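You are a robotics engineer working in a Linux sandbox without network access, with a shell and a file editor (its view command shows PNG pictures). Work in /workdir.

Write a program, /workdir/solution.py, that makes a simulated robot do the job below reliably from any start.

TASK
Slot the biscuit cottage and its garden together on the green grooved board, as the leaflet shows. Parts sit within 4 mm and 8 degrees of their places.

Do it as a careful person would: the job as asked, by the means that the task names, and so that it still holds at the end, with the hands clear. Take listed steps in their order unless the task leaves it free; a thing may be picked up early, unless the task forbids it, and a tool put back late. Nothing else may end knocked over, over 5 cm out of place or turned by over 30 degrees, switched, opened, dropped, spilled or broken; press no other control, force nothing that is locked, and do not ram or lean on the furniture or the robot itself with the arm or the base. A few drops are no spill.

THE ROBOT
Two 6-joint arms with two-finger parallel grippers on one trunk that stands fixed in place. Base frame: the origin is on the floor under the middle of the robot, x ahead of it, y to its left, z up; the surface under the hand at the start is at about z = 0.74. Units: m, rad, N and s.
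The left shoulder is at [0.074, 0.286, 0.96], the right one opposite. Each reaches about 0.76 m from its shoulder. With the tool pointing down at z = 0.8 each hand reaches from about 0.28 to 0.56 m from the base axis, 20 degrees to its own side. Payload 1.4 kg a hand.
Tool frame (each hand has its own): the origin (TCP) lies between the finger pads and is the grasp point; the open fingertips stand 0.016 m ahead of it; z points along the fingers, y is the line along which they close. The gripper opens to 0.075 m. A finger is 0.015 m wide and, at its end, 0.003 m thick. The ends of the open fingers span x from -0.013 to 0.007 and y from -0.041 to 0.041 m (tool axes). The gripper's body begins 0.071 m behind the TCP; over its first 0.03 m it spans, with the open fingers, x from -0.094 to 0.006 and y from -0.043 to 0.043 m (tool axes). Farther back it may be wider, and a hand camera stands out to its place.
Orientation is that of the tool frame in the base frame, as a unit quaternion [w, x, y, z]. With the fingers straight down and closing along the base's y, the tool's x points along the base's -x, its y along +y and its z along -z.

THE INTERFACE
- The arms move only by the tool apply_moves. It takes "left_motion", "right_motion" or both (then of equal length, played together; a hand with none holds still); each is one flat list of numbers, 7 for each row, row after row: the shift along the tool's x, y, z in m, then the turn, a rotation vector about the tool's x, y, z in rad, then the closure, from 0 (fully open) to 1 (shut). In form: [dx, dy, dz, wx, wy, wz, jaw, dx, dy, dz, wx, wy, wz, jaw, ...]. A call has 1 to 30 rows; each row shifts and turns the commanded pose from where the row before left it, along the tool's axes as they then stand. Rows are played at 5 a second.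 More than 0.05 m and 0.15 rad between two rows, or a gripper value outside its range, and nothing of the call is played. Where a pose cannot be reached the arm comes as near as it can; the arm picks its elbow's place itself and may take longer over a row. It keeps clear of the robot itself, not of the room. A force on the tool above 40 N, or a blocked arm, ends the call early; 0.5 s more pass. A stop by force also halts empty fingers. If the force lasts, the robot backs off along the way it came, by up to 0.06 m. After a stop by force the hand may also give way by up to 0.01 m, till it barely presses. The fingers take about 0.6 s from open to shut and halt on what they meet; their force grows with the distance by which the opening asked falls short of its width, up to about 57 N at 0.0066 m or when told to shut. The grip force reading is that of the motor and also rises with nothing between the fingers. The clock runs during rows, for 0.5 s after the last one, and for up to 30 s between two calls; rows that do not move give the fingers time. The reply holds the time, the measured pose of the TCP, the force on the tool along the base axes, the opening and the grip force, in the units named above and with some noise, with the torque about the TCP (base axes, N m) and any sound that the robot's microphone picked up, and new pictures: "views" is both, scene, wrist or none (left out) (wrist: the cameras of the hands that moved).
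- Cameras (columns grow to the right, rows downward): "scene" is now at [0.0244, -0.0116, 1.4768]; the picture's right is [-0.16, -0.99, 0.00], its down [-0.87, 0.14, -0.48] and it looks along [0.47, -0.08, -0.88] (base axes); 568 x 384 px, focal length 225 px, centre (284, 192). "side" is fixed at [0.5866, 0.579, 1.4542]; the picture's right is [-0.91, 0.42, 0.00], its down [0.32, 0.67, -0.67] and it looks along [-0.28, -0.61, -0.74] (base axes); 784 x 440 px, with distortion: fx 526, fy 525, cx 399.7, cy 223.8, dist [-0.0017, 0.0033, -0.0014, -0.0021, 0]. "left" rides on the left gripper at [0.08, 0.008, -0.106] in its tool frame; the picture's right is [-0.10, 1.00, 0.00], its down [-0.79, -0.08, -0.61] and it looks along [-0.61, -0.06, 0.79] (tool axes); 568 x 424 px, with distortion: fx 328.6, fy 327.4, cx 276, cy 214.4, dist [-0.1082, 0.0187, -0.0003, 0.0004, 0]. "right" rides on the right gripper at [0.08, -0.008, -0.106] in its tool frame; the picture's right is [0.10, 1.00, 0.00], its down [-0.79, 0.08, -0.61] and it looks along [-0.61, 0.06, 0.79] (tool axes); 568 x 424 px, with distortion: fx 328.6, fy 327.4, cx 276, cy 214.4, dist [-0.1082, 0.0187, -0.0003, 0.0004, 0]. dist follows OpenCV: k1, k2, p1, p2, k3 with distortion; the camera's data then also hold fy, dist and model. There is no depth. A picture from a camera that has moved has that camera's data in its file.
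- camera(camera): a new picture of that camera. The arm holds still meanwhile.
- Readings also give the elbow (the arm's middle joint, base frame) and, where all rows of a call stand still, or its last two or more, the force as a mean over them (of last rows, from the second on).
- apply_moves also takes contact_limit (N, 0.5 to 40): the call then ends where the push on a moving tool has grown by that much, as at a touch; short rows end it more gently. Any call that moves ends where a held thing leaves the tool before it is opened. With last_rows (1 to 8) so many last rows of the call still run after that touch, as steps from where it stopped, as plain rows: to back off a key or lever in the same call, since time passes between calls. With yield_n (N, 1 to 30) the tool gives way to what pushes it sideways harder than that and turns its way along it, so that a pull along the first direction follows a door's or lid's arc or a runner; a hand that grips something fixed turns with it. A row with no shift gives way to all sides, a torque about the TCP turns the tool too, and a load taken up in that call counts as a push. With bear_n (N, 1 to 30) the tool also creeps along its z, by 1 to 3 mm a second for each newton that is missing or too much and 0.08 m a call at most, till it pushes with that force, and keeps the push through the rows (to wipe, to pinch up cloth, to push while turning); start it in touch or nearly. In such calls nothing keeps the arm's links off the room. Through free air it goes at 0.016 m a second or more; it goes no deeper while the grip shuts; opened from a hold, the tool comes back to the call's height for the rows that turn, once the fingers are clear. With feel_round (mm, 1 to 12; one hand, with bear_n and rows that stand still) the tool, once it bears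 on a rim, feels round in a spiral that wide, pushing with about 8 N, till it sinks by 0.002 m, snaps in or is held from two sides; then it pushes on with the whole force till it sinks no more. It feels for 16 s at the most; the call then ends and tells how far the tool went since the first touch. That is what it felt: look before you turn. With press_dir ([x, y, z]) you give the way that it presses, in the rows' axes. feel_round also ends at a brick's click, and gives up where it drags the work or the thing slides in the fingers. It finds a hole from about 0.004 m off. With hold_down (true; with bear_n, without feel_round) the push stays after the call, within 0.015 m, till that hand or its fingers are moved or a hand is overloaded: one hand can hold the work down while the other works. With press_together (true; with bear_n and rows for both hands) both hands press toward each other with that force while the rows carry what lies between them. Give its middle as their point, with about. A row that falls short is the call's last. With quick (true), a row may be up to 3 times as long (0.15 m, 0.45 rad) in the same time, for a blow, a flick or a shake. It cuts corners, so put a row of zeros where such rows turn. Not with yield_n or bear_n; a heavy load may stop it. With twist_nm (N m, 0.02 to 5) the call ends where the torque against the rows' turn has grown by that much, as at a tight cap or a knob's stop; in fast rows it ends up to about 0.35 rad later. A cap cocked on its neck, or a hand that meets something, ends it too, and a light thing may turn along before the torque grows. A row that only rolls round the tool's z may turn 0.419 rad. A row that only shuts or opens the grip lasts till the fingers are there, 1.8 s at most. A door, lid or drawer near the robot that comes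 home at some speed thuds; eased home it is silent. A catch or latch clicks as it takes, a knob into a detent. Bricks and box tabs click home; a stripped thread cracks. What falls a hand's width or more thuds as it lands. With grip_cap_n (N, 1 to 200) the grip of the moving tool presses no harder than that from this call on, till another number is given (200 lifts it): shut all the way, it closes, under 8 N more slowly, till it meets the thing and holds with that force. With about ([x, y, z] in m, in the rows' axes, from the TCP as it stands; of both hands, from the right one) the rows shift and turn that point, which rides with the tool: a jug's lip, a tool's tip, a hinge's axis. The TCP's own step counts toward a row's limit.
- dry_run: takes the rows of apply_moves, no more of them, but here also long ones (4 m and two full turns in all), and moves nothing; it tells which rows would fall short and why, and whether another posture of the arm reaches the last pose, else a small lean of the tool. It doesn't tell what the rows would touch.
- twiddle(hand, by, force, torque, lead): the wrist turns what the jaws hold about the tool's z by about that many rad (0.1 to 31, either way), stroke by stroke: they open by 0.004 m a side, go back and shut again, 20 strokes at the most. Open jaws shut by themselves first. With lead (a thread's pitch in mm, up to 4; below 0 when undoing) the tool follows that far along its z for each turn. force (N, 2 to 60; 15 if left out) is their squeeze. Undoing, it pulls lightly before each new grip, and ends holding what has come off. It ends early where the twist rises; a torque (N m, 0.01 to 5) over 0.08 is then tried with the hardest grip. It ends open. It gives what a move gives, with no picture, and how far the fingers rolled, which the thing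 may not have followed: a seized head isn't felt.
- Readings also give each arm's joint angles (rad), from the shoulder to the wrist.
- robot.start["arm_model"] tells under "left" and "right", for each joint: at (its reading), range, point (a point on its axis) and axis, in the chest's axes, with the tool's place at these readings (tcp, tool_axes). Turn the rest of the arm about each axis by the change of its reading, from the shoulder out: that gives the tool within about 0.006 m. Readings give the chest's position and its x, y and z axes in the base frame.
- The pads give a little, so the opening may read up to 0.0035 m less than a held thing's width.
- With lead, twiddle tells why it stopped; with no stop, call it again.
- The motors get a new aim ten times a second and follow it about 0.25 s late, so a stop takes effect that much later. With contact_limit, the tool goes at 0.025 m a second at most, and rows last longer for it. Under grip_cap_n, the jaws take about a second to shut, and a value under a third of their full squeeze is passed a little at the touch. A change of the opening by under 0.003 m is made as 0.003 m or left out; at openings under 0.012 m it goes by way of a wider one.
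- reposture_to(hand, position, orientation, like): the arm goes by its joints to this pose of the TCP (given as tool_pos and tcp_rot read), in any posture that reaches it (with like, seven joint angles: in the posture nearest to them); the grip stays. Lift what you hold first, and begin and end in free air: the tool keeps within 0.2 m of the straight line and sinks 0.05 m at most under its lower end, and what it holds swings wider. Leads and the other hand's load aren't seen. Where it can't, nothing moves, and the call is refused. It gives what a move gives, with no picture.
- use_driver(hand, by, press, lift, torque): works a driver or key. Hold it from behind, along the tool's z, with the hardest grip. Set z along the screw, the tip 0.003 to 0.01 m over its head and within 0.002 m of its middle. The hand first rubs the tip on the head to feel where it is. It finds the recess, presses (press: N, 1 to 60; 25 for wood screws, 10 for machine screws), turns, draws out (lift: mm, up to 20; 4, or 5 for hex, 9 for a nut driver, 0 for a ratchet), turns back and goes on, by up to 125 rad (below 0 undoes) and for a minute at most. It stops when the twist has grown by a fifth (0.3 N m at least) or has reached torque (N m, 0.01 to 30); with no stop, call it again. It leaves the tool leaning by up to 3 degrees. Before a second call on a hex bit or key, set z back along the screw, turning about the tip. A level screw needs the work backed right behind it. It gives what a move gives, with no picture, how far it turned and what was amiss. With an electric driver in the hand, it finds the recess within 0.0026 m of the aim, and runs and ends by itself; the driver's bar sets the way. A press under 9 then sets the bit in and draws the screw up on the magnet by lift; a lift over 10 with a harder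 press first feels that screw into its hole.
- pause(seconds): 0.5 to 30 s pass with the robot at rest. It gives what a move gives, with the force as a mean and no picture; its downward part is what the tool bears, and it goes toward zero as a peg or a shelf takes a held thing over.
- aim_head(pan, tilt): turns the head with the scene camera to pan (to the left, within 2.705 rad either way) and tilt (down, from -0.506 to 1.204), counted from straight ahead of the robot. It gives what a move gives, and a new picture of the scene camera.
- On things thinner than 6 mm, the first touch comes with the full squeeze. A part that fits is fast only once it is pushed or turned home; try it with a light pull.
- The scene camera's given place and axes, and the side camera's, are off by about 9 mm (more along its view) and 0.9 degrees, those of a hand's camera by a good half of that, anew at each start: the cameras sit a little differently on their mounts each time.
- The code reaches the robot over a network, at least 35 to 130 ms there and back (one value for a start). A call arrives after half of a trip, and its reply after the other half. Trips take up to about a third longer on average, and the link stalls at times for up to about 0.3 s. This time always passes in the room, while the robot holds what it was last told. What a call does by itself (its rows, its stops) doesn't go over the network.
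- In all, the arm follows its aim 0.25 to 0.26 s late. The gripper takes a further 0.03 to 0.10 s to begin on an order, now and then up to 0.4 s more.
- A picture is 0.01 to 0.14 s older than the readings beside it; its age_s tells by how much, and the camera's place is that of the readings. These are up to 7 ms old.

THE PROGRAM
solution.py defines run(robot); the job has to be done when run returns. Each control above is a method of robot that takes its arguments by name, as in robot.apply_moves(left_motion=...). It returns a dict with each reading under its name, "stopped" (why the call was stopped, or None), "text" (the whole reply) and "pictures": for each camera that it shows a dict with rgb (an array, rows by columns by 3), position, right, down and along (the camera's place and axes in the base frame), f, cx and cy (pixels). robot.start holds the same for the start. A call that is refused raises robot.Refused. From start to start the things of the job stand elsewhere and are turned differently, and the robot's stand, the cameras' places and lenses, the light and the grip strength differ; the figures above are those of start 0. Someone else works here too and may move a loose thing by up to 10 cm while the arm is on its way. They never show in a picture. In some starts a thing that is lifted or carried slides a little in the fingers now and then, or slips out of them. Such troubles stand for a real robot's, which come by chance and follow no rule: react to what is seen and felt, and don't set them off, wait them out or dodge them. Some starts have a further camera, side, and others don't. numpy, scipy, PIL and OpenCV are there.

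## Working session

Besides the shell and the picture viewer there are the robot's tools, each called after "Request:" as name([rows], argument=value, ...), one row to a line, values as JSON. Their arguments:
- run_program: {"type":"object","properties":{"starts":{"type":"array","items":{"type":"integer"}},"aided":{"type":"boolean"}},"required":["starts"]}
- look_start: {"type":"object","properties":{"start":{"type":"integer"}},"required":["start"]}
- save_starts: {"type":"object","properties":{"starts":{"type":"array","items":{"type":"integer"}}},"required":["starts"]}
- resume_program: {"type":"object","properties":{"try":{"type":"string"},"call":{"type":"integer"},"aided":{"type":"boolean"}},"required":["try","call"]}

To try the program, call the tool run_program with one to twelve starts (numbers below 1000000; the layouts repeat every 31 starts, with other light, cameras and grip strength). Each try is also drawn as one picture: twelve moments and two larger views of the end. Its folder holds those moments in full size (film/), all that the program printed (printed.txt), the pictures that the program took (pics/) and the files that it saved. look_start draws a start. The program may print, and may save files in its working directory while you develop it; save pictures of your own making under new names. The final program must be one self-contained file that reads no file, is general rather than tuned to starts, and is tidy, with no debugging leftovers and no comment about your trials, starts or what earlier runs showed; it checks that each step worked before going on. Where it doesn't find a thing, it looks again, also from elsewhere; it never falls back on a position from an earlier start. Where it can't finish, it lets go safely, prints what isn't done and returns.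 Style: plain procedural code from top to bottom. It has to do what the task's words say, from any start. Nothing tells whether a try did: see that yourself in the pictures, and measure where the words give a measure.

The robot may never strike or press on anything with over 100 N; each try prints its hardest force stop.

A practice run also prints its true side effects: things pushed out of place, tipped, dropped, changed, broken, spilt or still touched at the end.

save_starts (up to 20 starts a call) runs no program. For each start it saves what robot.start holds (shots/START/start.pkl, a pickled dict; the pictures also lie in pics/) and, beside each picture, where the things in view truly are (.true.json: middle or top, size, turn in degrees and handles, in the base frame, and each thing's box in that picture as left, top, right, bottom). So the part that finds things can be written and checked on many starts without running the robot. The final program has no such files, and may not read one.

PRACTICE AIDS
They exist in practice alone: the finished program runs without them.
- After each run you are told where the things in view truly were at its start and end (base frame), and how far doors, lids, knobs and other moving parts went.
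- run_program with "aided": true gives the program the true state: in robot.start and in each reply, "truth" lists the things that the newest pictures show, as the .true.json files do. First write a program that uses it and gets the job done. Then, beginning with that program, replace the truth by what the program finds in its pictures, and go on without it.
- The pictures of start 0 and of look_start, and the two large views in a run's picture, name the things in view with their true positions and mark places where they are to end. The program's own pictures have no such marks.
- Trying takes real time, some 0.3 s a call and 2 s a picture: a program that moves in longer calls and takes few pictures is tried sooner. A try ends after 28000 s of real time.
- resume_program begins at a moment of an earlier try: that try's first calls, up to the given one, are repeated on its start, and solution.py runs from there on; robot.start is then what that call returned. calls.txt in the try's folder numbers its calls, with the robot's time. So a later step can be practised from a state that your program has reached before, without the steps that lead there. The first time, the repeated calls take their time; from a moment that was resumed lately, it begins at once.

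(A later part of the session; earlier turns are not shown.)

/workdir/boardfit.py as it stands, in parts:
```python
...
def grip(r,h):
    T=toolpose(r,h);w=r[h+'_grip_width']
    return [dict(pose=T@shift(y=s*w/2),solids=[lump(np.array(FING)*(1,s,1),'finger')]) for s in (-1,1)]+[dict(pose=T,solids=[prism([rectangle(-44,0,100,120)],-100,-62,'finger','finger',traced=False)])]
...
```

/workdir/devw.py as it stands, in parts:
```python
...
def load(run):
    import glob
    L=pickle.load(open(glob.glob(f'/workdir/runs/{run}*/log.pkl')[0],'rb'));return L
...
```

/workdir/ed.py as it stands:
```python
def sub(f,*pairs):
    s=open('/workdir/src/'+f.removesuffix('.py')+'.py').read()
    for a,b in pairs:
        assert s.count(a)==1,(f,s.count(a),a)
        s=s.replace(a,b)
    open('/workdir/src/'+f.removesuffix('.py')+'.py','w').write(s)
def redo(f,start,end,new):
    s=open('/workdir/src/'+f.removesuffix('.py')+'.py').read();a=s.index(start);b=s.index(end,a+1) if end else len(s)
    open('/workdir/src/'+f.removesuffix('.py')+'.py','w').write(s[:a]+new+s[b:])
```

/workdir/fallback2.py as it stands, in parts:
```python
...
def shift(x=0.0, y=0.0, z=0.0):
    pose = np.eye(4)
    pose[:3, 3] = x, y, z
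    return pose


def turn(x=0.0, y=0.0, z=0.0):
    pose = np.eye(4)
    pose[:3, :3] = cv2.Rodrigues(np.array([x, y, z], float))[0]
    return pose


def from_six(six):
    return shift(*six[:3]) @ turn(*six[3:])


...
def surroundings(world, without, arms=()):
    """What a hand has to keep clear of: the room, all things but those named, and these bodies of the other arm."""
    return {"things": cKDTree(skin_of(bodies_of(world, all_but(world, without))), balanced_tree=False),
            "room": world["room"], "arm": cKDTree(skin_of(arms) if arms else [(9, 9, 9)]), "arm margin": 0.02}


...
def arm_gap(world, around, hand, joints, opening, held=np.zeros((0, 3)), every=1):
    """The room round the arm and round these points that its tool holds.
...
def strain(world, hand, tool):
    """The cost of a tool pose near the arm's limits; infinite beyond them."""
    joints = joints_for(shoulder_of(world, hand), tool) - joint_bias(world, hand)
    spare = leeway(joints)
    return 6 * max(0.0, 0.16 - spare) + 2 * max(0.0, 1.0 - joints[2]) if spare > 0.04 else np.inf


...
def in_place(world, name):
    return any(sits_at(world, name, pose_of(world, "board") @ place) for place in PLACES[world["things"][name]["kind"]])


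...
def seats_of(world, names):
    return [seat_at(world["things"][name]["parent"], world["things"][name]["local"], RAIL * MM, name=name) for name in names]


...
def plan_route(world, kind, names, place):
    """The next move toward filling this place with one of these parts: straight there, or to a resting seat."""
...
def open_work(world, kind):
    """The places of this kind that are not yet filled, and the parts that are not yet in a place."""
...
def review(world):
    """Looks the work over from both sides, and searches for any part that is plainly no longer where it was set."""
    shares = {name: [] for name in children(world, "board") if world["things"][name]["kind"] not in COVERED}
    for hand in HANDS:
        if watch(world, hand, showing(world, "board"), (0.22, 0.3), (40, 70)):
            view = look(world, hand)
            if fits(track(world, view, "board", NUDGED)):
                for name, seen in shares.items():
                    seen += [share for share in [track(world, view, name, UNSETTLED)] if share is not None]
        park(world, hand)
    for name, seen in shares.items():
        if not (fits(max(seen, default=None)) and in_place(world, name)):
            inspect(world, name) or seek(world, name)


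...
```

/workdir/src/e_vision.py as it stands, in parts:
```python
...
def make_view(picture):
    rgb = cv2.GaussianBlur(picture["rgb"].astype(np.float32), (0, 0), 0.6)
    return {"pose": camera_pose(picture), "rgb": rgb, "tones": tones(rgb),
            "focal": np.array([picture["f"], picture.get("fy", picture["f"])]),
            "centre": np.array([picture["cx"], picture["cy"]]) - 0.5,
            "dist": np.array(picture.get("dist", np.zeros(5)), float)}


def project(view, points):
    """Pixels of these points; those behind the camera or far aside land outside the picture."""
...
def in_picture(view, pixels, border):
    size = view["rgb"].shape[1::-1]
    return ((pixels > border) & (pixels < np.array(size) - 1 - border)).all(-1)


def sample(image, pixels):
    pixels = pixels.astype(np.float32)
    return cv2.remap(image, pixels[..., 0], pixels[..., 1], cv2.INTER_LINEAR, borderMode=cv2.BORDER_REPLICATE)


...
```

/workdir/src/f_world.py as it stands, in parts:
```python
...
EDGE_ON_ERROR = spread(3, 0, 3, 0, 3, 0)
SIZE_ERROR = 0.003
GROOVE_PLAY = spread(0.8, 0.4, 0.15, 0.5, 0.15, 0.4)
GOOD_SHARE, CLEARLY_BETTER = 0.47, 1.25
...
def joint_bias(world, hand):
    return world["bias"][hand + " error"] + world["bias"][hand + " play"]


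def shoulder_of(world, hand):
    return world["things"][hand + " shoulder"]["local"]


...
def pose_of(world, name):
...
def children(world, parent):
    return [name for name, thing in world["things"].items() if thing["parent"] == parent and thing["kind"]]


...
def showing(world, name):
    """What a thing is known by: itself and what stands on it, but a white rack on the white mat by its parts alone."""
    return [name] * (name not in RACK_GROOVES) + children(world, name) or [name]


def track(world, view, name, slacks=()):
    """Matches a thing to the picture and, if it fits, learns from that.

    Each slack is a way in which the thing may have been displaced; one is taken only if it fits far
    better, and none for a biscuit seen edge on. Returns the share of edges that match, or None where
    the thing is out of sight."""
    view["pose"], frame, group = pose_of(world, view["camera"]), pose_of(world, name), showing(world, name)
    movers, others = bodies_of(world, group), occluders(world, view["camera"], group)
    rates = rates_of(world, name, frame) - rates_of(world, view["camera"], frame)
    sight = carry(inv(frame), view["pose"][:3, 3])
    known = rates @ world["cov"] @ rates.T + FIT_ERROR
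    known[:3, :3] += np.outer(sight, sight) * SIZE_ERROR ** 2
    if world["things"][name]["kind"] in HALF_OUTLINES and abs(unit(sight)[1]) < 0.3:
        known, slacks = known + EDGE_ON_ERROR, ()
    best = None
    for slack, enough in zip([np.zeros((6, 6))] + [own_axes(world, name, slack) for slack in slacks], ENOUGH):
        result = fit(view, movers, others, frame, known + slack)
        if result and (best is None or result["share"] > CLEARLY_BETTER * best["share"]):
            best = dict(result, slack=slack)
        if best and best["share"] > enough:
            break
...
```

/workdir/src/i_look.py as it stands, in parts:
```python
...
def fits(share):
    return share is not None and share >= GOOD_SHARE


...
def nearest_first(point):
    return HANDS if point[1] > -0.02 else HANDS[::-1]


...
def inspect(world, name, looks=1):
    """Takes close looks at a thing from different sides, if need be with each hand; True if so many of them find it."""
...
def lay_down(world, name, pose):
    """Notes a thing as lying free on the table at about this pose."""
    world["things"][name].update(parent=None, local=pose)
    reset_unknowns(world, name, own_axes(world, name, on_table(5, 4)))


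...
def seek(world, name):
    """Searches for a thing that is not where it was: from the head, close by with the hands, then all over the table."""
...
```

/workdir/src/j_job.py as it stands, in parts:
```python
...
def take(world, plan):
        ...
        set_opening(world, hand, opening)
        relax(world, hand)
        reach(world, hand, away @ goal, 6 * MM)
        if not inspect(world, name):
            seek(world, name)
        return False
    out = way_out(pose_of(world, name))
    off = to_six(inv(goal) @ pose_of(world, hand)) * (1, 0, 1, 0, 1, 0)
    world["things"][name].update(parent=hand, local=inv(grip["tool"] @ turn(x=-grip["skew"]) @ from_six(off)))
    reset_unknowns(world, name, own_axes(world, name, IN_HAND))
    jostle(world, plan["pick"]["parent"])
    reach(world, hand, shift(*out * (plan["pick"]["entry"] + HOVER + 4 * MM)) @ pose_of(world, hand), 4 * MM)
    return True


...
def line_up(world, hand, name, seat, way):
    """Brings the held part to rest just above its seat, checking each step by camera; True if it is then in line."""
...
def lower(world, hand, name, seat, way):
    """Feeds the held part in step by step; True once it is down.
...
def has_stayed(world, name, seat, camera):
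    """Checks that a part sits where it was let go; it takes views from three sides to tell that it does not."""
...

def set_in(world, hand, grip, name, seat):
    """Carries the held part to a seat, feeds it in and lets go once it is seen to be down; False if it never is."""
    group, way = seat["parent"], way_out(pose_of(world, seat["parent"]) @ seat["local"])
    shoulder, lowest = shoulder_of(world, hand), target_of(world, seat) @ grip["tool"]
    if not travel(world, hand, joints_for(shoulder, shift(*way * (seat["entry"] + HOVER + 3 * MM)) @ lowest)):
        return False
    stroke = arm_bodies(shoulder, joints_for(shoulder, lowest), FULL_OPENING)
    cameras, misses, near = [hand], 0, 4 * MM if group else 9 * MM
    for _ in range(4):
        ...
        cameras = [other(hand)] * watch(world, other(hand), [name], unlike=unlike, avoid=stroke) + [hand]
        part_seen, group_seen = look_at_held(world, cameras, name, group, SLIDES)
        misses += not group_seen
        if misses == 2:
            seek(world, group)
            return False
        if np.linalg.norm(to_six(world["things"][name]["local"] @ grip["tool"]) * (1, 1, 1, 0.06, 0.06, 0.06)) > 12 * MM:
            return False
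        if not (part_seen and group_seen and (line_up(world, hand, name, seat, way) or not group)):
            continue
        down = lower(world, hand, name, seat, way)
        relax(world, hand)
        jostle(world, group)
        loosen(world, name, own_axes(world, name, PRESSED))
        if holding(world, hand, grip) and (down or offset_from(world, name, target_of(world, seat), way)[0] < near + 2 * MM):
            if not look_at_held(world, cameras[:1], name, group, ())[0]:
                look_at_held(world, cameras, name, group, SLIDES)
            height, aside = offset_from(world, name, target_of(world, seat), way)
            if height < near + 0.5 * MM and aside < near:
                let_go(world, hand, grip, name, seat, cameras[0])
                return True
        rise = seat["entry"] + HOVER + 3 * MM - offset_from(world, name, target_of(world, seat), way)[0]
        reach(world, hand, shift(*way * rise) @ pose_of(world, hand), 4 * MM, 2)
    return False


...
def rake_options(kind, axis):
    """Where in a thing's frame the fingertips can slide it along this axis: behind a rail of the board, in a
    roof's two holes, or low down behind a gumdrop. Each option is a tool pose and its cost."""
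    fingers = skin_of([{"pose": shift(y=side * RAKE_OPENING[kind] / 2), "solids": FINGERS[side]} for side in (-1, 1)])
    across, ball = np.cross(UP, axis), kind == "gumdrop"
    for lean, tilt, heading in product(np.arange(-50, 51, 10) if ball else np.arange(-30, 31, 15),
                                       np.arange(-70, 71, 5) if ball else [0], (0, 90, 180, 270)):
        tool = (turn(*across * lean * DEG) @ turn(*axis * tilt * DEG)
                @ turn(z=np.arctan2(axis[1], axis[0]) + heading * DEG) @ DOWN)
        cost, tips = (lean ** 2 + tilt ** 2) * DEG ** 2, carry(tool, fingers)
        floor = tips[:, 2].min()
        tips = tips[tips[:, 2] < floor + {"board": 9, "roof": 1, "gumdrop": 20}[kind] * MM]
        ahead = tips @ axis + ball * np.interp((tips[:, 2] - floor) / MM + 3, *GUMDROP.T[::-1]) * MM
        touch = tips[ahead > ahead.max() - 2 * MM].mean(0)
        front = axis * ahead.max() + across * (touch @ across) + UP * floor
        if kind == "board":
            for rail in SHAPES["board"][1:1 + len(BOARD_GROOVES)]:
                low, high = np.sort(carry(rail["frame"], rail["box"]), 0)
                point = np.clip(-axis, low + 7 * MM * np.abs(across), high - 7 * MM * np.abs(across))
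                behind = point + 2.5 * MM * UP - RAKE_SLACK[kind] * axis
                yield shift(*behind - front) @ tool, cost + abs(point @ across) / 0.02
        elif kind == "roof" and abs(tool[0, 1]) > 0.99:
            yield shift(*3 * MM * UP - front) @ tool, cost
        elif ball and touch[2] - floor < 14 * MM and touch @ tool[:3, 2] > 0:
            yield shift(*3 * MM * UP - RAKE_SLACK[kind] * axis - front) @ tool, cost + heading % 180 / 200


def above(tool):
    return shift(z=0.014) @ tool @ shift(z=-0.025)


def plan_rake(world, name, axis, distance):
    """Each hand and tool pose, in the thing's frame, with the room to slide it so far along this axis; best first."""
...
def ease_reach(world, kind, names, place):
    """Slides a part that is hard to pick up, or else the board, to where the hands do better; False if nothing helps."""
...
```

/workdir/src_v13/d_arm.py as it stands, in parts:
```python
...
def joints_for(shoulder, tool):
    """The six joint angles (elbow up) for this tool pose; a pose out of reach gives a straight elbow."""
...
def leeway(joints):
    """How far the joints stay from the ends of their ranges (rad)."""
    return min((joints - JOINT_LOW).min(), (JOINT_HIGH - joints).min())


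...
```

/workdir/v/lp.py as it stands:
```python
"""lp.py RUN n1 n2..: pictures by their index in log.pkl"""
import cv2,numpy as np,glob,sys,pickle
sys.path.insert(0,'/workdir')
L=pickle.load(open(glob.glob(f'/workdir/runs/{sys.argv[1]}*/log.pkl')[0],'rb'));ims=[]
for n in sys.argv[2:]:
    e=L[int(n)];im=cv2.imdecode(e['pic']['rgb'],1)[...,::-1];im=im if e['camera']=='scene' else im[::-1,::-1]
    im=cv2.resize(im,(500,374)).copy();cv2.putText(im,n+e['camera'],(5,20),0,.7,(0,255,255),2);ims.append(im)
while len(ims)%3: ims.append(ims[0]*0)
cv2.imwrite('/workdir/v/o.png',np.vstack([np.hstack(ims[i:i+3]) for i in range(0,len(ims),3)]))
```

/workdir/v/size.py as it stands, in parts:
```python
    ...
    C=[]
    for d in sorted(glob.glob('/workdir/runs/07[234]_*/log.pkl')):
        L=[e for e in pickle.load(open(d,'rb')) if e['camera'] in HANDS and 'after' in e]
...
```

```bash
cd /workdir && cat > /tmp/r2.py <<'EOF'
import sys; sys.path.insert(0,'/workdir')
from core import *
import pickle,time
S=pickle.load(open('/workdir/runs/074_start167/steps.pkl','rb'));w=[s for s in S if s['kind']=='gumdrop'][-1]['world']
n='gumdrop 1';pose=pose_of(w,n);print(pose[:3,3],w['wall'],w['front'],w['leaflet'],w['corners']);print(w['room'].round(3).reshape(-1,6)[:8])
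print('bias',np.degrees(joint_bias(w,'right')).round(1),shoulder_of(w,'right')[:3,3])
with_it,without=surroundings(w,[]),surroundings(w,[n])
for ang in (180,175,170,160,140,120,90):
    axis=turn(z=ang*DEG)[:3,0]@pose[:3,:3];out=[];cnt=0
    for tool,cost in rake_options('gumdrop',axis):
        cnt+=1;hand='right'
        s=[strain(w,hand,pose@t) for t in (tool,above(tool))]
        g=[arm_gap(w,with_it,hand,joints_for(shoulder_of(w,hand),pose@t),.008) for t in (tool,above(tool))]
        q=joints_for(shoulder_of(w,hand),pose@tool)-joint_bias(w,hand)
        out.append((min(g[0]-.001,g[1]-.006),max(s)<np.inf,(pose@tool)[:3,2].round(2),(pose@tool)[:3,0].round(2),np.round(np.array(g)*1e3,1),round(leeway(q),2),q.round(2)))
    print(ang,cnt,sum(o[1] for o in out),sum(o[0]>0 for o in out))
    for o in sorted([o for o in out if o[1]],key=lambda o:-o[0])[:2]: print('   reach',*o[2:])
    for o in sorted([o for o in out if o[0]>0],key=lambda o:-o[5])[:2]: print('   room ',*o[2:])
EOF
python3 /tmp/r2.py; sed -n 1,84p src/d_arm.py; python3 v/lp.py 074_start167 0 17
```

```text
[ 0.57367445 -0.48730834  0.74000012] -0.4979999999999999 0.18188618680558705 -0.22699999999999965 [[ 0.17929762 -0.41979106  0.73998803]
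 [ 0.59338869  0.28628054  0.75700279]]
[[-1.    -1.     0.     2.     1.     0.732]
 [-1.    -0.45   0.797  0.168  0.45   0.854]
 [-1.    -0.05   0.     0.01   0.05   2.   ]
 [-1.    -2.     0.     2.    -0.5    2.   ]
 [ 0.15   0.326  0.     2.     1.     0.76 ]
 [ 0.418  0.351  0.     2.     1.     0.9  ]
 [ 0.608 -0.227  0.     2.     1.     0.8  ]
 [ 0.62  -0.227  0.     2.     1.     0.83 ]]
bias [-0.5  0.4 -0.3  1.5 -0.7 -0.1] [ 0.06995327 -0.29894918  0.95937645]
180 527 57 56
   reach [ 0.3  -0.5  -0.81] [-0.94  0.   -0.34] [ 1.  13.5] 0.6 [-0.19  1.13  1.05  0.49 -0.43 -0.2 ]
   reach [ 0.13 -0.64 -0.75] [-0.98  0.   -0.17] [ 0.8 16.8] 0.06 [-0.13  1.42  0.51  0.89 -0.65 -0.18]
   room  [ 0.3  -0.5  -0.81] [-0.94  0.   -0.34] [ 1.  13.5] 0.6 [-0.19  1.13  1.05  0.49 -0.43 -0.2 ]
   room  [ 0.14 -0.57 -0.81] [-0.98  0.   -0.17] [ 1.2 15.6] 0.04 [-0.15  1.42  0.49  0.92 -0.56 -0.19]
175 527 55 45
   reach [ 0.25 -0.52 -0.81] [-0.94  0.08 -0.34] [ 0.  11.5] 0.49 [-0.19  1.18  0.94  0.58 -0.47 -0.11]
   reach [ 0.23 -0.6  -0.77] [-0.94  0.08 -0.34] [ 0.  11.8] 0.47 [-0.17  1.21  0.92  0.58 -0.57 -0.1 ]
   room  [-0.35 -0.14 -0.93] [-0.94  0.08  0.34] [5.  9.6] -0.21 [-0.25  1.55  0.24  1.64 -0.22 -0.17]
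   room  [-0.35 -0.23 -0.91] [-0.94  0.08  0.34] [ 7.3 13.4] -0.21 [-0.23  1.55  0.24  1.62 -0.3  -0.15]
170 527 59 43
   reach [ 0.2  -0.54 -0.81] [-0.93  0.16 -0.34] [0.  5.6] 0.36 [-0.19  1.25  0.81  0.7  -0.5  -0.02]
   reach [ 0.18 -0.61 -0.77] [-0.93  0.16 -0.34] [0.  9.8] 0.31 [-0.17  1.28  0.76  0.72 -0.6  -0.  ]
   room  [-0.38 -0.28 -0.88] [-0.93  0.16  0.34] [1.3 8.3] -0.21 [-0.23  1.56  0.24  1.64 -0.36 -0.06]
   room  [-0.38 -0.36 -0.85] [-0.93  0.16  0.34] [ 3.9 12.4] -0.21 [-0.21  1.57  0.24  1.63 -0.44 -0.04]
160 527 59 29
   reach [ 0.19 -0.68 -0.71] [-0.81  0.3  -0.5 ] [0.  4.8] 0.48 [-0.17  1.21  0.93  0.56 -0.67  0.19]
   reach [ 0.31  0.42 -0.85] [-0.21 -0.84 -0.49] [0. 0.] 0.12 [-0.44  1.33  0.57  1.1   0.55 -1.68]
   room  [-0.47 -0.51 -0.72] [-0.88  0.32  0.34] [ 1.5 12.5] -0.21 [-0.18  1.61  0.24  1.73 -0.62  0.19]
   room  [-0.36 -0.62 -0.7 ] [-0.93  0.34  0.17] [ 2.8 16.1] -0.21 [-0.16  1.6   0.24  1.62 -0.73  0.25]
140 527 56 2
   reach [ 0.53  0.63 -0.57] [-0.37 -0.44 -0.82] [0. 0.] 0.21 [-0.56  1.36  0.66  0.91  0.96 -1.35]
   reach [ 0.49  0.59 -0.64] [-0.41 -0.49 -0.77] [0. 0.] 0.18 [-0.54  1.35  0.63  0.96  0.87 -1.34]
   room  [-0.87 -0.19 -0.45] [ 0.49 -0.41 -0.77] [ 1.4 10.9] -0.76 [-0.22  1.64  0.24  2.28 -0.39 -2.82]
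   room  [-0.87 -0.27 -0.41] [ 0.49 -0.41 -0.77] [ 1.6 12.1] -0.77 [-0.2   1.65  0.24  2.3  -0.45 -2.8 ]
120 527 77 0
   reach [ 0.7   0.66 -0.26] [-0.6   0.35 -0.72] [0. 0.] 0.25 [-0.68  1.4   0.83  0.44  1.29 -0.38]
   reach [ 0.73  0.62 -0.3 ] [-0.53  0.24 -0.81] [0. 0.] 0.31 [-0.66  1.28  1.06  0.22  1.23 -0.43]
90 527 156 0
   reach [ 0.91  0.32 -0.27] [ 0.   -0.64 -0.77] [0. 0.] 0.61 [-0.6   1.03  1.89 -0.92  0.92 -1.02]
   reach [ 0.91  0.32 -0.27] [-0.42  0.69 -0.58] [0. 0.] 0.54 [-0.69  1.14  1.63 -0.71  0.99  0.49]
# ---------------------------------------------------------------- the arms' geometry

SHOULDER = {"left": shift(0.06, 0.3, 0.96), "right": shift(0.06, -0.3, 0.96)}
UPPER, FORE, KINK, WRIST, HAND, CRANK, OUTSET = 0.264, 0.2522, 0.2402, 0.074, 0.1663, 0.044, 0.02
JOINT_AXES = (2, 1, 1, 1, 2, 2)
JOINT_LOW = np.array([-2.5, -1.536, 0.45, -1.536, -1.536, -2.059])
JOINT_HIGH = np.array([2.5, 2.059, 3.054, 1.536, 1.536, 2.059])
DOWN = turn(y=np.pi)
FULL_OPENING, FINGERTIP = 0.075, 0.015


def box_corners(xs, ys, zs):
    return [(x, y, z) for x in xs for y in ys for z in zs]


def finger(side):
    """One finger, from its inner face outward; each section is (z, x of its back, thickness)."""
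    sections = [[(x, side * y, z) for x in (back, 6) for y in (0, thickness)]
                for z, back, thickness in ((15, -7, 3), (-15, -33, 9), (-37, -57, 18), (-53, -96, 28), (-72, -96, 28))]
    return [lump(sections[0] + sections[1], "finger", 3), lump(sections[1] + sections[2], "finger", 6),
            lump(sections[2] + sections[3] + sections[4], "finger", 10)]


FINGERS = {side: finger(side) for side in (-1, 1)}
PALM = [lump(box_corners((-96, 6), (-45, 45), (-100, -62)), "finger", 12),
        lump([(x, y, z) for x, y in ellipse(-44, 0, 33, 33, 8) for z in (-100, -205)], "finger", 16)]
HAND_CAMERA = [lump([(x, y, z) for x, z in ellipse(87, -115, 16, 16, 8) for y in (-19, 19)], "finger", 8),
               lump(box_corners((-10, 75), (-12, 12), (-122, -108)), "finger", 12)]
LINKS = {1: [lump(box_corners((-34, 34), (-34, 34), (20, 230)), "finger", 40)],
         2: [lump(box_corners((-42, 60), (-40, 40), (-42, 96)), "finger", 34),
             lump(box_corners((60, 245), (-34, 34), (24, 96)), "finger", 34)],
         3: [lump(box_corners((-35, 110), (-36, 36), (-40, 75)), "finger", 24)]}


def joints_for(shoulder, tool):
    """The six joint angles (elbow up) for this tool pose; a pose out of reach gives a straight elbow."""
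    x_axis, z_axis = tool[:3, 0], tool[:3, 2]
    wrist = tool[:3, 3] - CRANK * x_axis - HAND * z_axis - shoulder[:3, 3]
    pan = np.arctan2(wrist[1], wrist[0])
    outward, aside = np.array([np.cos(pan), np.sin(pan), 0]), np.array([-np.sin(pan), np.cos(pan), 0])
    pitch = np.arctan2(-z_axis[2], z_axis @ outward)
    out = np.hypot(wrist[0], wrist[1]) - OUTSET - WRIST * np.cos(pitch)
    up = wrist[2] + WRIST * np.sin(pitch)
    span = np.hypot(out, up)
    lift = np.arctan2(out, up) - np.arccos(min((UPPER ** 2 + span ** 2 - FORE ** 2) / (2 * UPPER * span), 1))
    elbow = KINK + np.arccos(np.clip((span ** 2 - UPPER ** 2 - FORE ** 2) / (2 * UPPER * FORE), -1, 1))
    x_unrolled = -np.sin(pitch) * outward - (0, 0, np.cos(pitch))
    y_unrolled = z_axis[[1, 2, 0]] * x_unrolled[[2, 0, 1]] - z_axis[[2, 0, 1]] * x_unrolled[[1, 2, 0]]
    roll = np.arctan2(y_unrolled @ x_axis, x_unrolled @ x_axis)
    yaw = np.arcsin(np.clip(z_axis @ aside, -1, 1))
    return np.array([pan, lift, elbow, pitch - lift - elbow + np.pi / 2, yaw, roll])


def leeway(joints):
    """How far the joints stay from the ends of their ranges (rad)."""
    return min((joints - JOINT_LOW).min(), (JOINT_HIGH - joints).min())


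def links_at(shoulder, joints):
    """The frames of the six joints, and last the tool's."""
    pan, lift, elbow, pitch, yaw, roll = joints
    frames = [shoulder @ turn(z=pan)]
    for step in (shift(x=OUTSET) @ turn(y=lift),
                 shift(z=UPPER) @ turn(y=elbow - np.pi / 2),
                 shift(x=FORE * np.cos(KINK), z=FORE * np.sin(KINK)) @ turn(y=pitch),
                 shift(x=WRIST) @ turn(z=yaw),
                 turn(y=np.pi / 2) @ turn(z=roll),
                 shift(x=CRANK, z=HAND)):
        frames.append(frames[-1] @ step)
    return frames


def arm_bodies(shoulder, joints, opening):
    """The two fingers, palm, camera, upper arm, forearm and wrist as bodies."""
    links = links_at(shoulder, joints)
    return ([{"pose": links[-1] @ shift(y=side * opening / 2), "solids": FINGERS[side]} for side in (-1, 1)]
            + [{"pose": links[-1], "solids": solids} for solids in (PALM, HAND_CAMERA)]
            + [{"pose": links[number], "solids": solids} for number, solids in LINKS.items()])


def skin_of(bodies):
    return np.concatenate([carry(body["pose"], solid["skin"]) for body in bodies for solid in body["solids"]])
```

View /workdir/v/o.png

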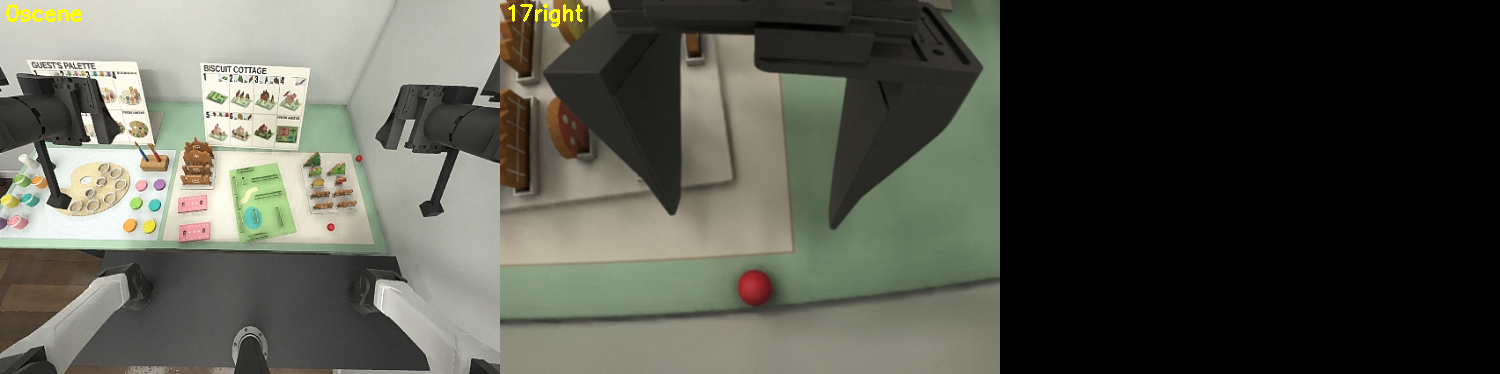

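```bash
cd /workdir && cat > v/wall.py <<'EOF'
import sys; sys.path.insert(0,'/workdir')
from core import *
import glob,pickle
tiles=[]
for d in sorted(glob.glob('/workdir/runs/07[234]_*/log.pkl')):
    L=pickle.load(open(d,'rb'));wall=L[-1]['world']['wall'];best=None
    for e in L[12:]:
        if e['camera']!='right' or 'after' not in e: continue
        w=e['after'];P=pose_of(w,'right camera');q=dict(e['pic']);q['rgb']=np.zeros((424,568,3),'u1');v=make_view(q) if best is None else dict(best[2]);v['pose']=P
        pts=np.c_[np.arange(.3,.62,.01),np.full(32,wall),np.full(32,TABLE_Z)];ok=in_picture(v,project(v,pts),20)
        if ok.sum()>8:
            sc=np.linalg.norm(pts[ok]-P[:3,3],axis=1).min()
            if best is None or sc<best[0]: best=(sc,e,v)
    if best is None: continue
    sc,e,_=best;q=dict(e['pic']);q['rgb']=cv2.imdecode(q['rgb'],1);v=make_view(q);v['pose']=pose_of(e['after'],'right camera')
    g=np.stack(np.meshgrid(np.arange(.62,.28,-.001),wall+np.arange(.02,-.03,-.00025),[TABLE_Z],indexing='ij'),-1)[:,:,0]
    px=project(v,g.reshape(-1,3)).reshape(*g.shape[:2],2);im=(sample(v['rgb'],px)*in_picture(v,px,1)[...,None]).astype('u1')[...,::-1].copy()
    for k in range(0,200,20): im[::6,k]=(0,0,255) if k==80 else (255,0,0)
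    cv2.putText(im,'%s %.0f'%(d.split('start')[1][:3],wall*1e3),(2,14),0,.5,(0,255,255),1);tiles.append(im)
tiles+=[tiles[0]*0]*(-len(tiles)%8)
cv2.imwrite('/workdir/v/o.png',np.vstack([np.hstack(tiles[i:i+8]) for i in range(0,len(tiles),8)]))
EOF
python3 v/wall.py
```

```text
(no output)
```

View /workdir/v/o.png

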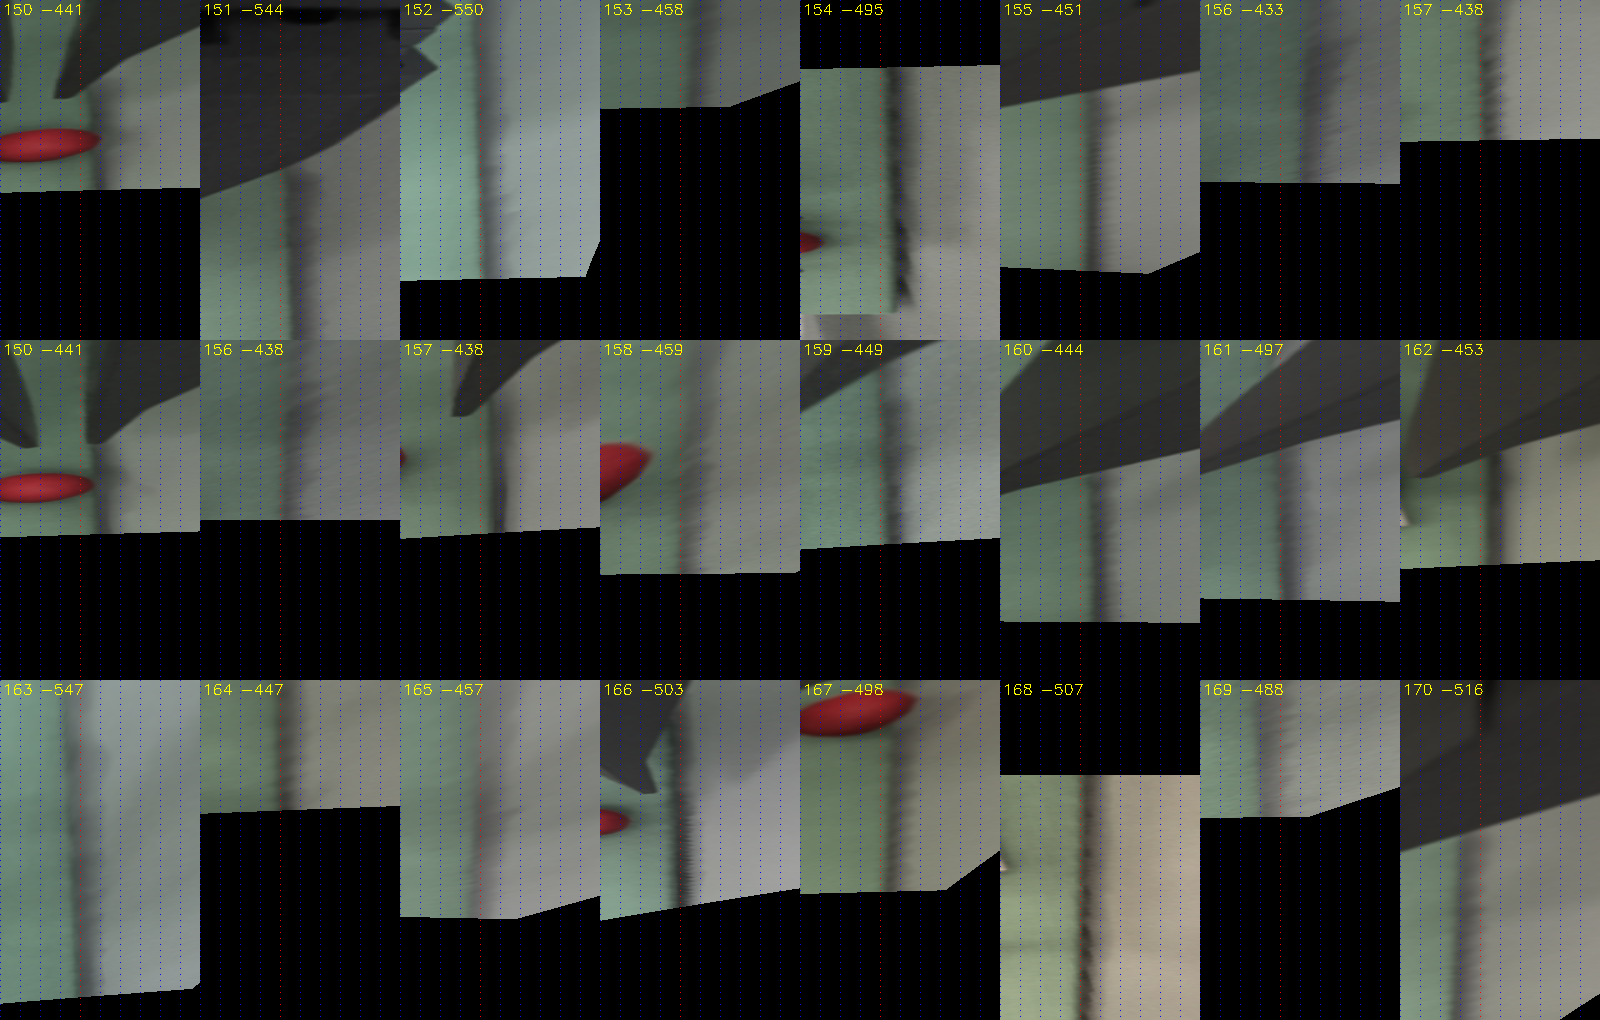

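```bash
cd /workdir && cat > /tmp/r3.py <<'EOF'
import sys; sys.path.insert(0,'/workdir')
from core import *
import pickle,time
S=pickle.load(open('/workdir/runs/074_start167/steps.pkl','rb'));w=[s for s in S if s['kind']=='gumdrop'][-1]['world']
n='gumdrop 1';pose=pose_of(w,n)
with_it,without=surroundings(w,[]),surroundings(w,[n]);only=dict(with_it,room=w['room'][:1])
axis=turn(z=180*DEG)[:3,0]@pose[:3,:3];out=[];hand='right'
for tool,cost in rake_options('gumdrop',axis):
    if max(strain(w,hand,pose@t) for t in (tool,above(tool)))==np.inf: continue
    q=joints_for(shoulder_of(w,hand),pose@tool);g=[arm_gap(w,a,hand,q,.008) for a in (without,only)]
    out.append((min(g),(pose@tool)[:3,2].round(2),(pose@tool)[:3,0].round(2),(tool[:3,3]*1e3).round(1),np.round(np.array(g)*1e3,1),round(leeway(q),2),round(cost,2)))
for o in sorted(out,key=lambda o:-o[0])[:14]: print(*o[1:])
EOF
python3 /tmp/r3.py
```

```text
[ 0.3  -0.5  -0.81] [-0.94  0.   -0.34] [20.7  1.9 20.5] [1.  6.2] 0.59 0.4
[ 0.13 -0.64 -0.75] [-0.98  0.   -0.17] [22.1  3.1 19.8] [0.8 6.1] 0.06 0.52
[-0.   -0.64 -0.77] [-0.    0.77 -0.64] [26.2  4.3 18.3] [0.  6.3] 0.11 0.94
[-0.   -0.71 -0.71] [-0.    0.71 -0.71] [26.4  3.8 17.8] [0.  6.3] 0.18 1.07
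[-0.   -0.77 -0.64] [-0.    0.64 -0.77] [26.6  1.5 17.2] [0.  5.9] 0.24 1.21
[-0.   -0.82 -0.57] [-0.    0.57 -0.82] [27.  -0.6 16.5] [0.  3.5] 0.27 1.37
[ 0.17  0.17 -0.97] [ 0.03 -0.98 -0.17] [25.  -4.6 19.8] [0.  5.9] 0.14 0.51
[ 0.17  0.09 -0.98] [ 0.02 -1.   -0.09] [25.1 -4.6 19.4] [0.  5.7] 0.17 0.49
[ 0.17  0.   -0.98] [-0. -1. -0.] [25.3 -5.9 19. ] [0.  5.8] 0.2 0.48
[ 0.17 -0.09 -0.98] [ 0.02  1.   -0.09] [25.1  4.6 19.4] [0.  5.7] 0.1 0.49
[ 0.17 -0.09 -0.98] [-0.02 -1.    0.09] [25.3 -6.1 19.5] [0.  5.8] 0.23 0.49
[ 0.17 -0.17 -0.97] [ 0.03  0.98 -0.17] [25.   4.6 19.8] [0.  5.9] 0.26 0.51
[ 0.17 -0.17 -0.97] [-0.03 -0.98  0.17] [25.3 -6.8 20. ] [0.  5.8] 0.25 0.51
[ 0.17 -0.26 -0.95] [ 0.04  0.97 -0.25] [25.   3.8 20. ] [0.  6.1] 0.37 0.55
```

```bash
cd /workdir && cat > /tmp/e2.py <<'EOF'
import sys; sys.path.insert(0,'/workdir')
from ed import *
sub('j_job',
('''            yield shift(*3 * MM * UP - RAKE_SLACK[kind] * axis - front) @ tool, cost + heading % 180 / 200
''','''            for aside in (0, -3, 3):
                behind = (3 * UP + aside * across) * MM - RAKE_SLACK[kind] * axis
                yield shift(*behind - front) @ tool, cost + heading % 180 / 200 + abs(aside) / 4
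'''),
('''    world["things"][name].update(parent=hand, local=inv(grip["tool"] @ turn(x=-grip["skew"]) @ from_six(off)))
''','''    world["things"][name].update(parent=hand, local=inv(grip["tool"] @ turn(x=-grip["skew"]) @ from_six(off)), stalls=0)
'''),
('''def set_in(world''','''def sought(seat, stalls):
    """Where to aim after so many stalls on a groove's rim: on a spiral round the place that the cameras give."""
    radius, angle = np.sqrt(stalls % 13) * MM * (seat["entry"] == RAIL * MM), 2.4 * (stalls - 1)
    return dict(seat, tilt=shift(radius * np.cos(angle), 0.8 * radius * np.sin(angle)) @ seat["tilt"]), radius


def set_in(world'''),
('''        if not (part_seen and group_seen and (line_up(world, hand, name, seat, way) or not group)):
            continue
        down = lower(world, hand, name, seat, way)
''','''        aim, wide = sought(seat, world["things"][name]["stalls"])
        if not (part_seen and group_seen and (line_up(world, hand, name, aim, way) or not group)):
            continue
        down = lower(world, hand, name, aim, way)
        world["things"][name]["stalls"] += not down
'''),
('''and aside < near:''','''and aside < near + wide / 2:'''))
sub('f_world',('SIZE_ERROR = 0.003\n','SIZE_ERROR = {"board": 0.003, "house rack": 0.003, "garden rack": 0.003, "gumdrop": 0.04}\n'),
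('''    view["pose"], frame, group = pose_of(world, view["camera"]), pose_of(world, name), showing(world, name)
    movers,''','''    view["pose"], frame, group = pose_of(world, view["camera"]), pose_of(world, name), showing(world, name)
    kind = world["things"][name]["kind"]
    movers,'''),
('SIZE_ERROR ** 2','SIZE_ERROR.get(kind, 0.008) ** 2'),
('if world["things"][name]["kind"] in HALF_OUTLINES and abs','if kind in HALF_OUTLINES and abs'))
sub('k_run',('''    shares = {name: [] for name in children(world, "board") if world["things"][name]["kind"] not in COVERED}
''','''    names = [name for name in children(world, "board") if world["things"][name]["kind"] not in COVERED]
    shares, seats = {name: [] for name in names}, seats_of(world, names)
'''),
('''    for name, seen in shares.items():
        if not (fits(max(seen, default=None)) and in_place(world, name)):
            inspect(world, name) or seek(world, name)
''','''    for (name, seen), seat in zip(shares.items(), seats):
        if not (fits(max(seen, default=None)) and in_place(world, name)):
            has_stayed(world, name, dict(seat, likeness=np.eye(4)), nearest_first(pose_of(world, name)[:3, 3])[0])
'''))
EOF
python3 /tmp/e2.py && cat > /tmp/r4.py <<'EOF'
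import sys; sys.path.insert(0,'/workdir')
import core
from core import *
import pickle,time,copy
run=sys.argv[1]
S=pickle.load(open(f'/workdir/runs/{run}/steps.pkl','rb'));w0=[s for s in S if s['kind']=='gumdrop'][1 if len(sys.argv)<4 else int(sys.argv[3])]['world']
def fake_rake(w,n,axis,d):
    h,t=next(plan_rake(w,n,axis,d));P=pose_of(w,n);print('   rake',n,(P[:3,:3]@axis).round(2),d,h,(P@t)[:3,2].round(2),(t[:3,3]*1e3).round(1),flush=True);lay_down(w,n,P@shift(*axis*d));return True
core.rake=fake_rake
for x in eval(sys.argv[2]):
    w=copy.deepcopy(w0);places,names=open_work(w,'gumdrop');n=names[0];lay_down(w,n,shift(x,w['wall']+.0102,TABLE_Z));t=time.time();print(run,x,n,w['wall'],flush=True)
    for i in range(4):
        p=plan_route(w,'gumdrop',[n],places[0]);print('   plan',p and (round(p['cost'],1),p['grip']['rough']),round(time.time()-t),flush=True)
        if p and p['cost']<=AWKWARD or not ease_reach(w,'gumdrop',[n],places[0]): break
EOF
(timeout 560 python3 /tmp/r4.py 074_start167 "(.5737,.61)" > /tmp/o1.txt 2>&1 &); timeout 560 python3 /tmp/r4.py 074_start167 "(.52,.45,.35,.25)"; cat /tmp/o1.txt
```

```text
Traceback (most recent call last):
  File "/tmp/r4.py", line 6, in <module>
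    S=pickle.load(open(f'/workdir/runs/{run}/steps.pkl','rb'));w0=[s for s in S if s['kind']=='gumdrop'][1 if len(sys.argv)<4 else int(sys.argv[3])]['world']
                                                                  ~~~~~~~~~~~~~~~~~~~~~~~~~~~~~~~~~~~~~~^^^^^^^^^^^^^^^^^^^^^^^^^^^^^^^^^^^^^^^^^^^^
IndexError: list index out of rangeTraceback (most recent call last):
  File "/tmp/r4.py", line 6, in <module>
    S=pickle.load(open(f'/workdir/runs/{run}/steps.pkl','rb'));w0=[s for s in S if s['kind']=='gumdrop'][1 if len(sys.argv)<4 else int(sys.argv[3])]['world']
                                                                  ~~~~~~~~~~~~~~~~~~~~~~~~~~~~~~~~~~~~~~^^^^^^^^^^^^^^^^^^^^^^^^^^^^^^^^^^^^^^^^^^^^
IndexError: list index out of range
```

```bash
cd /workdir && ls && wc -l src/*.py && cat /tmp/r4.py
```

```text
__pycache__
armcal.pkl
armcal.py
armcal2.py
boardba.py
boardfit.py
brief.py
core.py
core_old.py
dev2.py
dev3.py
devlib.py
devrun.py
devw.py
dr.sh
e1.py
e2.py
ed.py
fake.py
fakerun.py
fallback1.py
fallback2.py
fing0.py
kin.py
kinfit.py
layout.json
lib0.py
mk.sh
mkdrop.py
pics
pl.sh
plantest.py
rackba.py
reach0.py
rect0.py
rect1.py
res.py
runs
shots
sm.sh
sol_dev.py
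sol_drop.py
solution.py
src
src_old
src_v1
src_v10
src_v11
src_v12
src_v13
src_v2
src_v3
src_v4
src_v5
src_v6
src_v7
src_v8
src_v9
start0
t.py
t2.py
top.py
v
    60 src/a_head.py
   152 src/b_solids.py
    73 src/c_shapes.py
    84 src/d_arm.py
   173 src/e_vision.py
   204 src/f_world.py
   366 src/g_plan.py
   220 src/h_move.py
   370 src/i_look.py
   430 src/j_job.py
    92 src/k_run.py
  2224 total
import sys; sys.path.insert(0,'/workdir')
import core
from core import *
import pickle,time,copy
run=sys.argv[1]
S=pickle.load(open(f'/workdir/runs/{run}/steps.pkl','rb'));w0=[s for s in S if s['kind']=='gumdrop'][1 if len(sys.argv)<4 else int(sys.argv[3])]['world']
def fake_rake(w,n,axis,d):
    h,t=next(plan_rake(w,n,axis,d));P=pose_of(w,n);print('   rake',n,(P[:3,:3]@axis).round(2),d,h,(P@t)[:3,2].round(2),(t[:3,3]*1e3).round(1),flush=True);lay_down(w,n,P@shift(*axis*d));return True
core.rake=fake_rake
for x in eval(sys.argv[2]):
    w=copy.deepcopy(w0);places,names=open_work(w,'gumdrop');n=names[0];lay_down(w,n,shift(x,w['wall']+.0102,TABLE_Z));t=time.time();print(run,x,n,w['wall'],flush=True)
    for i in range(4):
        p=plan_route(w,'gumdrop',[n],places[0]);print('   plan',p and (round(p['cost'],1),p['grip']['rough']),round(time.time()-t),flush=True)
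        if p and p['cost']<=AWKWARD or not ease_reach(w,'gumdrop',[n],places[0]): break
```

```bash
cd /workdir && cp -r src src_v14 && (timeout 500 python3 /tmp/r4.py 074_start167 "(.5737,.61)" -1 > /tmp/o1.txt 2>&1 & timeout 500 python3 /tmp/r4.py 074_start167 "(.52,.45,.35,.25)" -1 > /tmp/o2.txt 2>&1; wait; cat /tmp/o1.txt /tmp/o2.txt)
```

```text
074_start167 0.5737 gumdrop 1 -0.4979999999999999
   plan None 18
074_start167 0.61 gumdrop 1 -0.4979999999999999
   plan None 19
074_start167 0.52 gumdrop 1 -0.4979999999999999
   plan None 20
074_start167 0.45 gumdrop 1 -0.4979999999999999
   plan None 23
074_start167 0.35 gumdrop 1 -0.4979999999999999
   plan None 25
```

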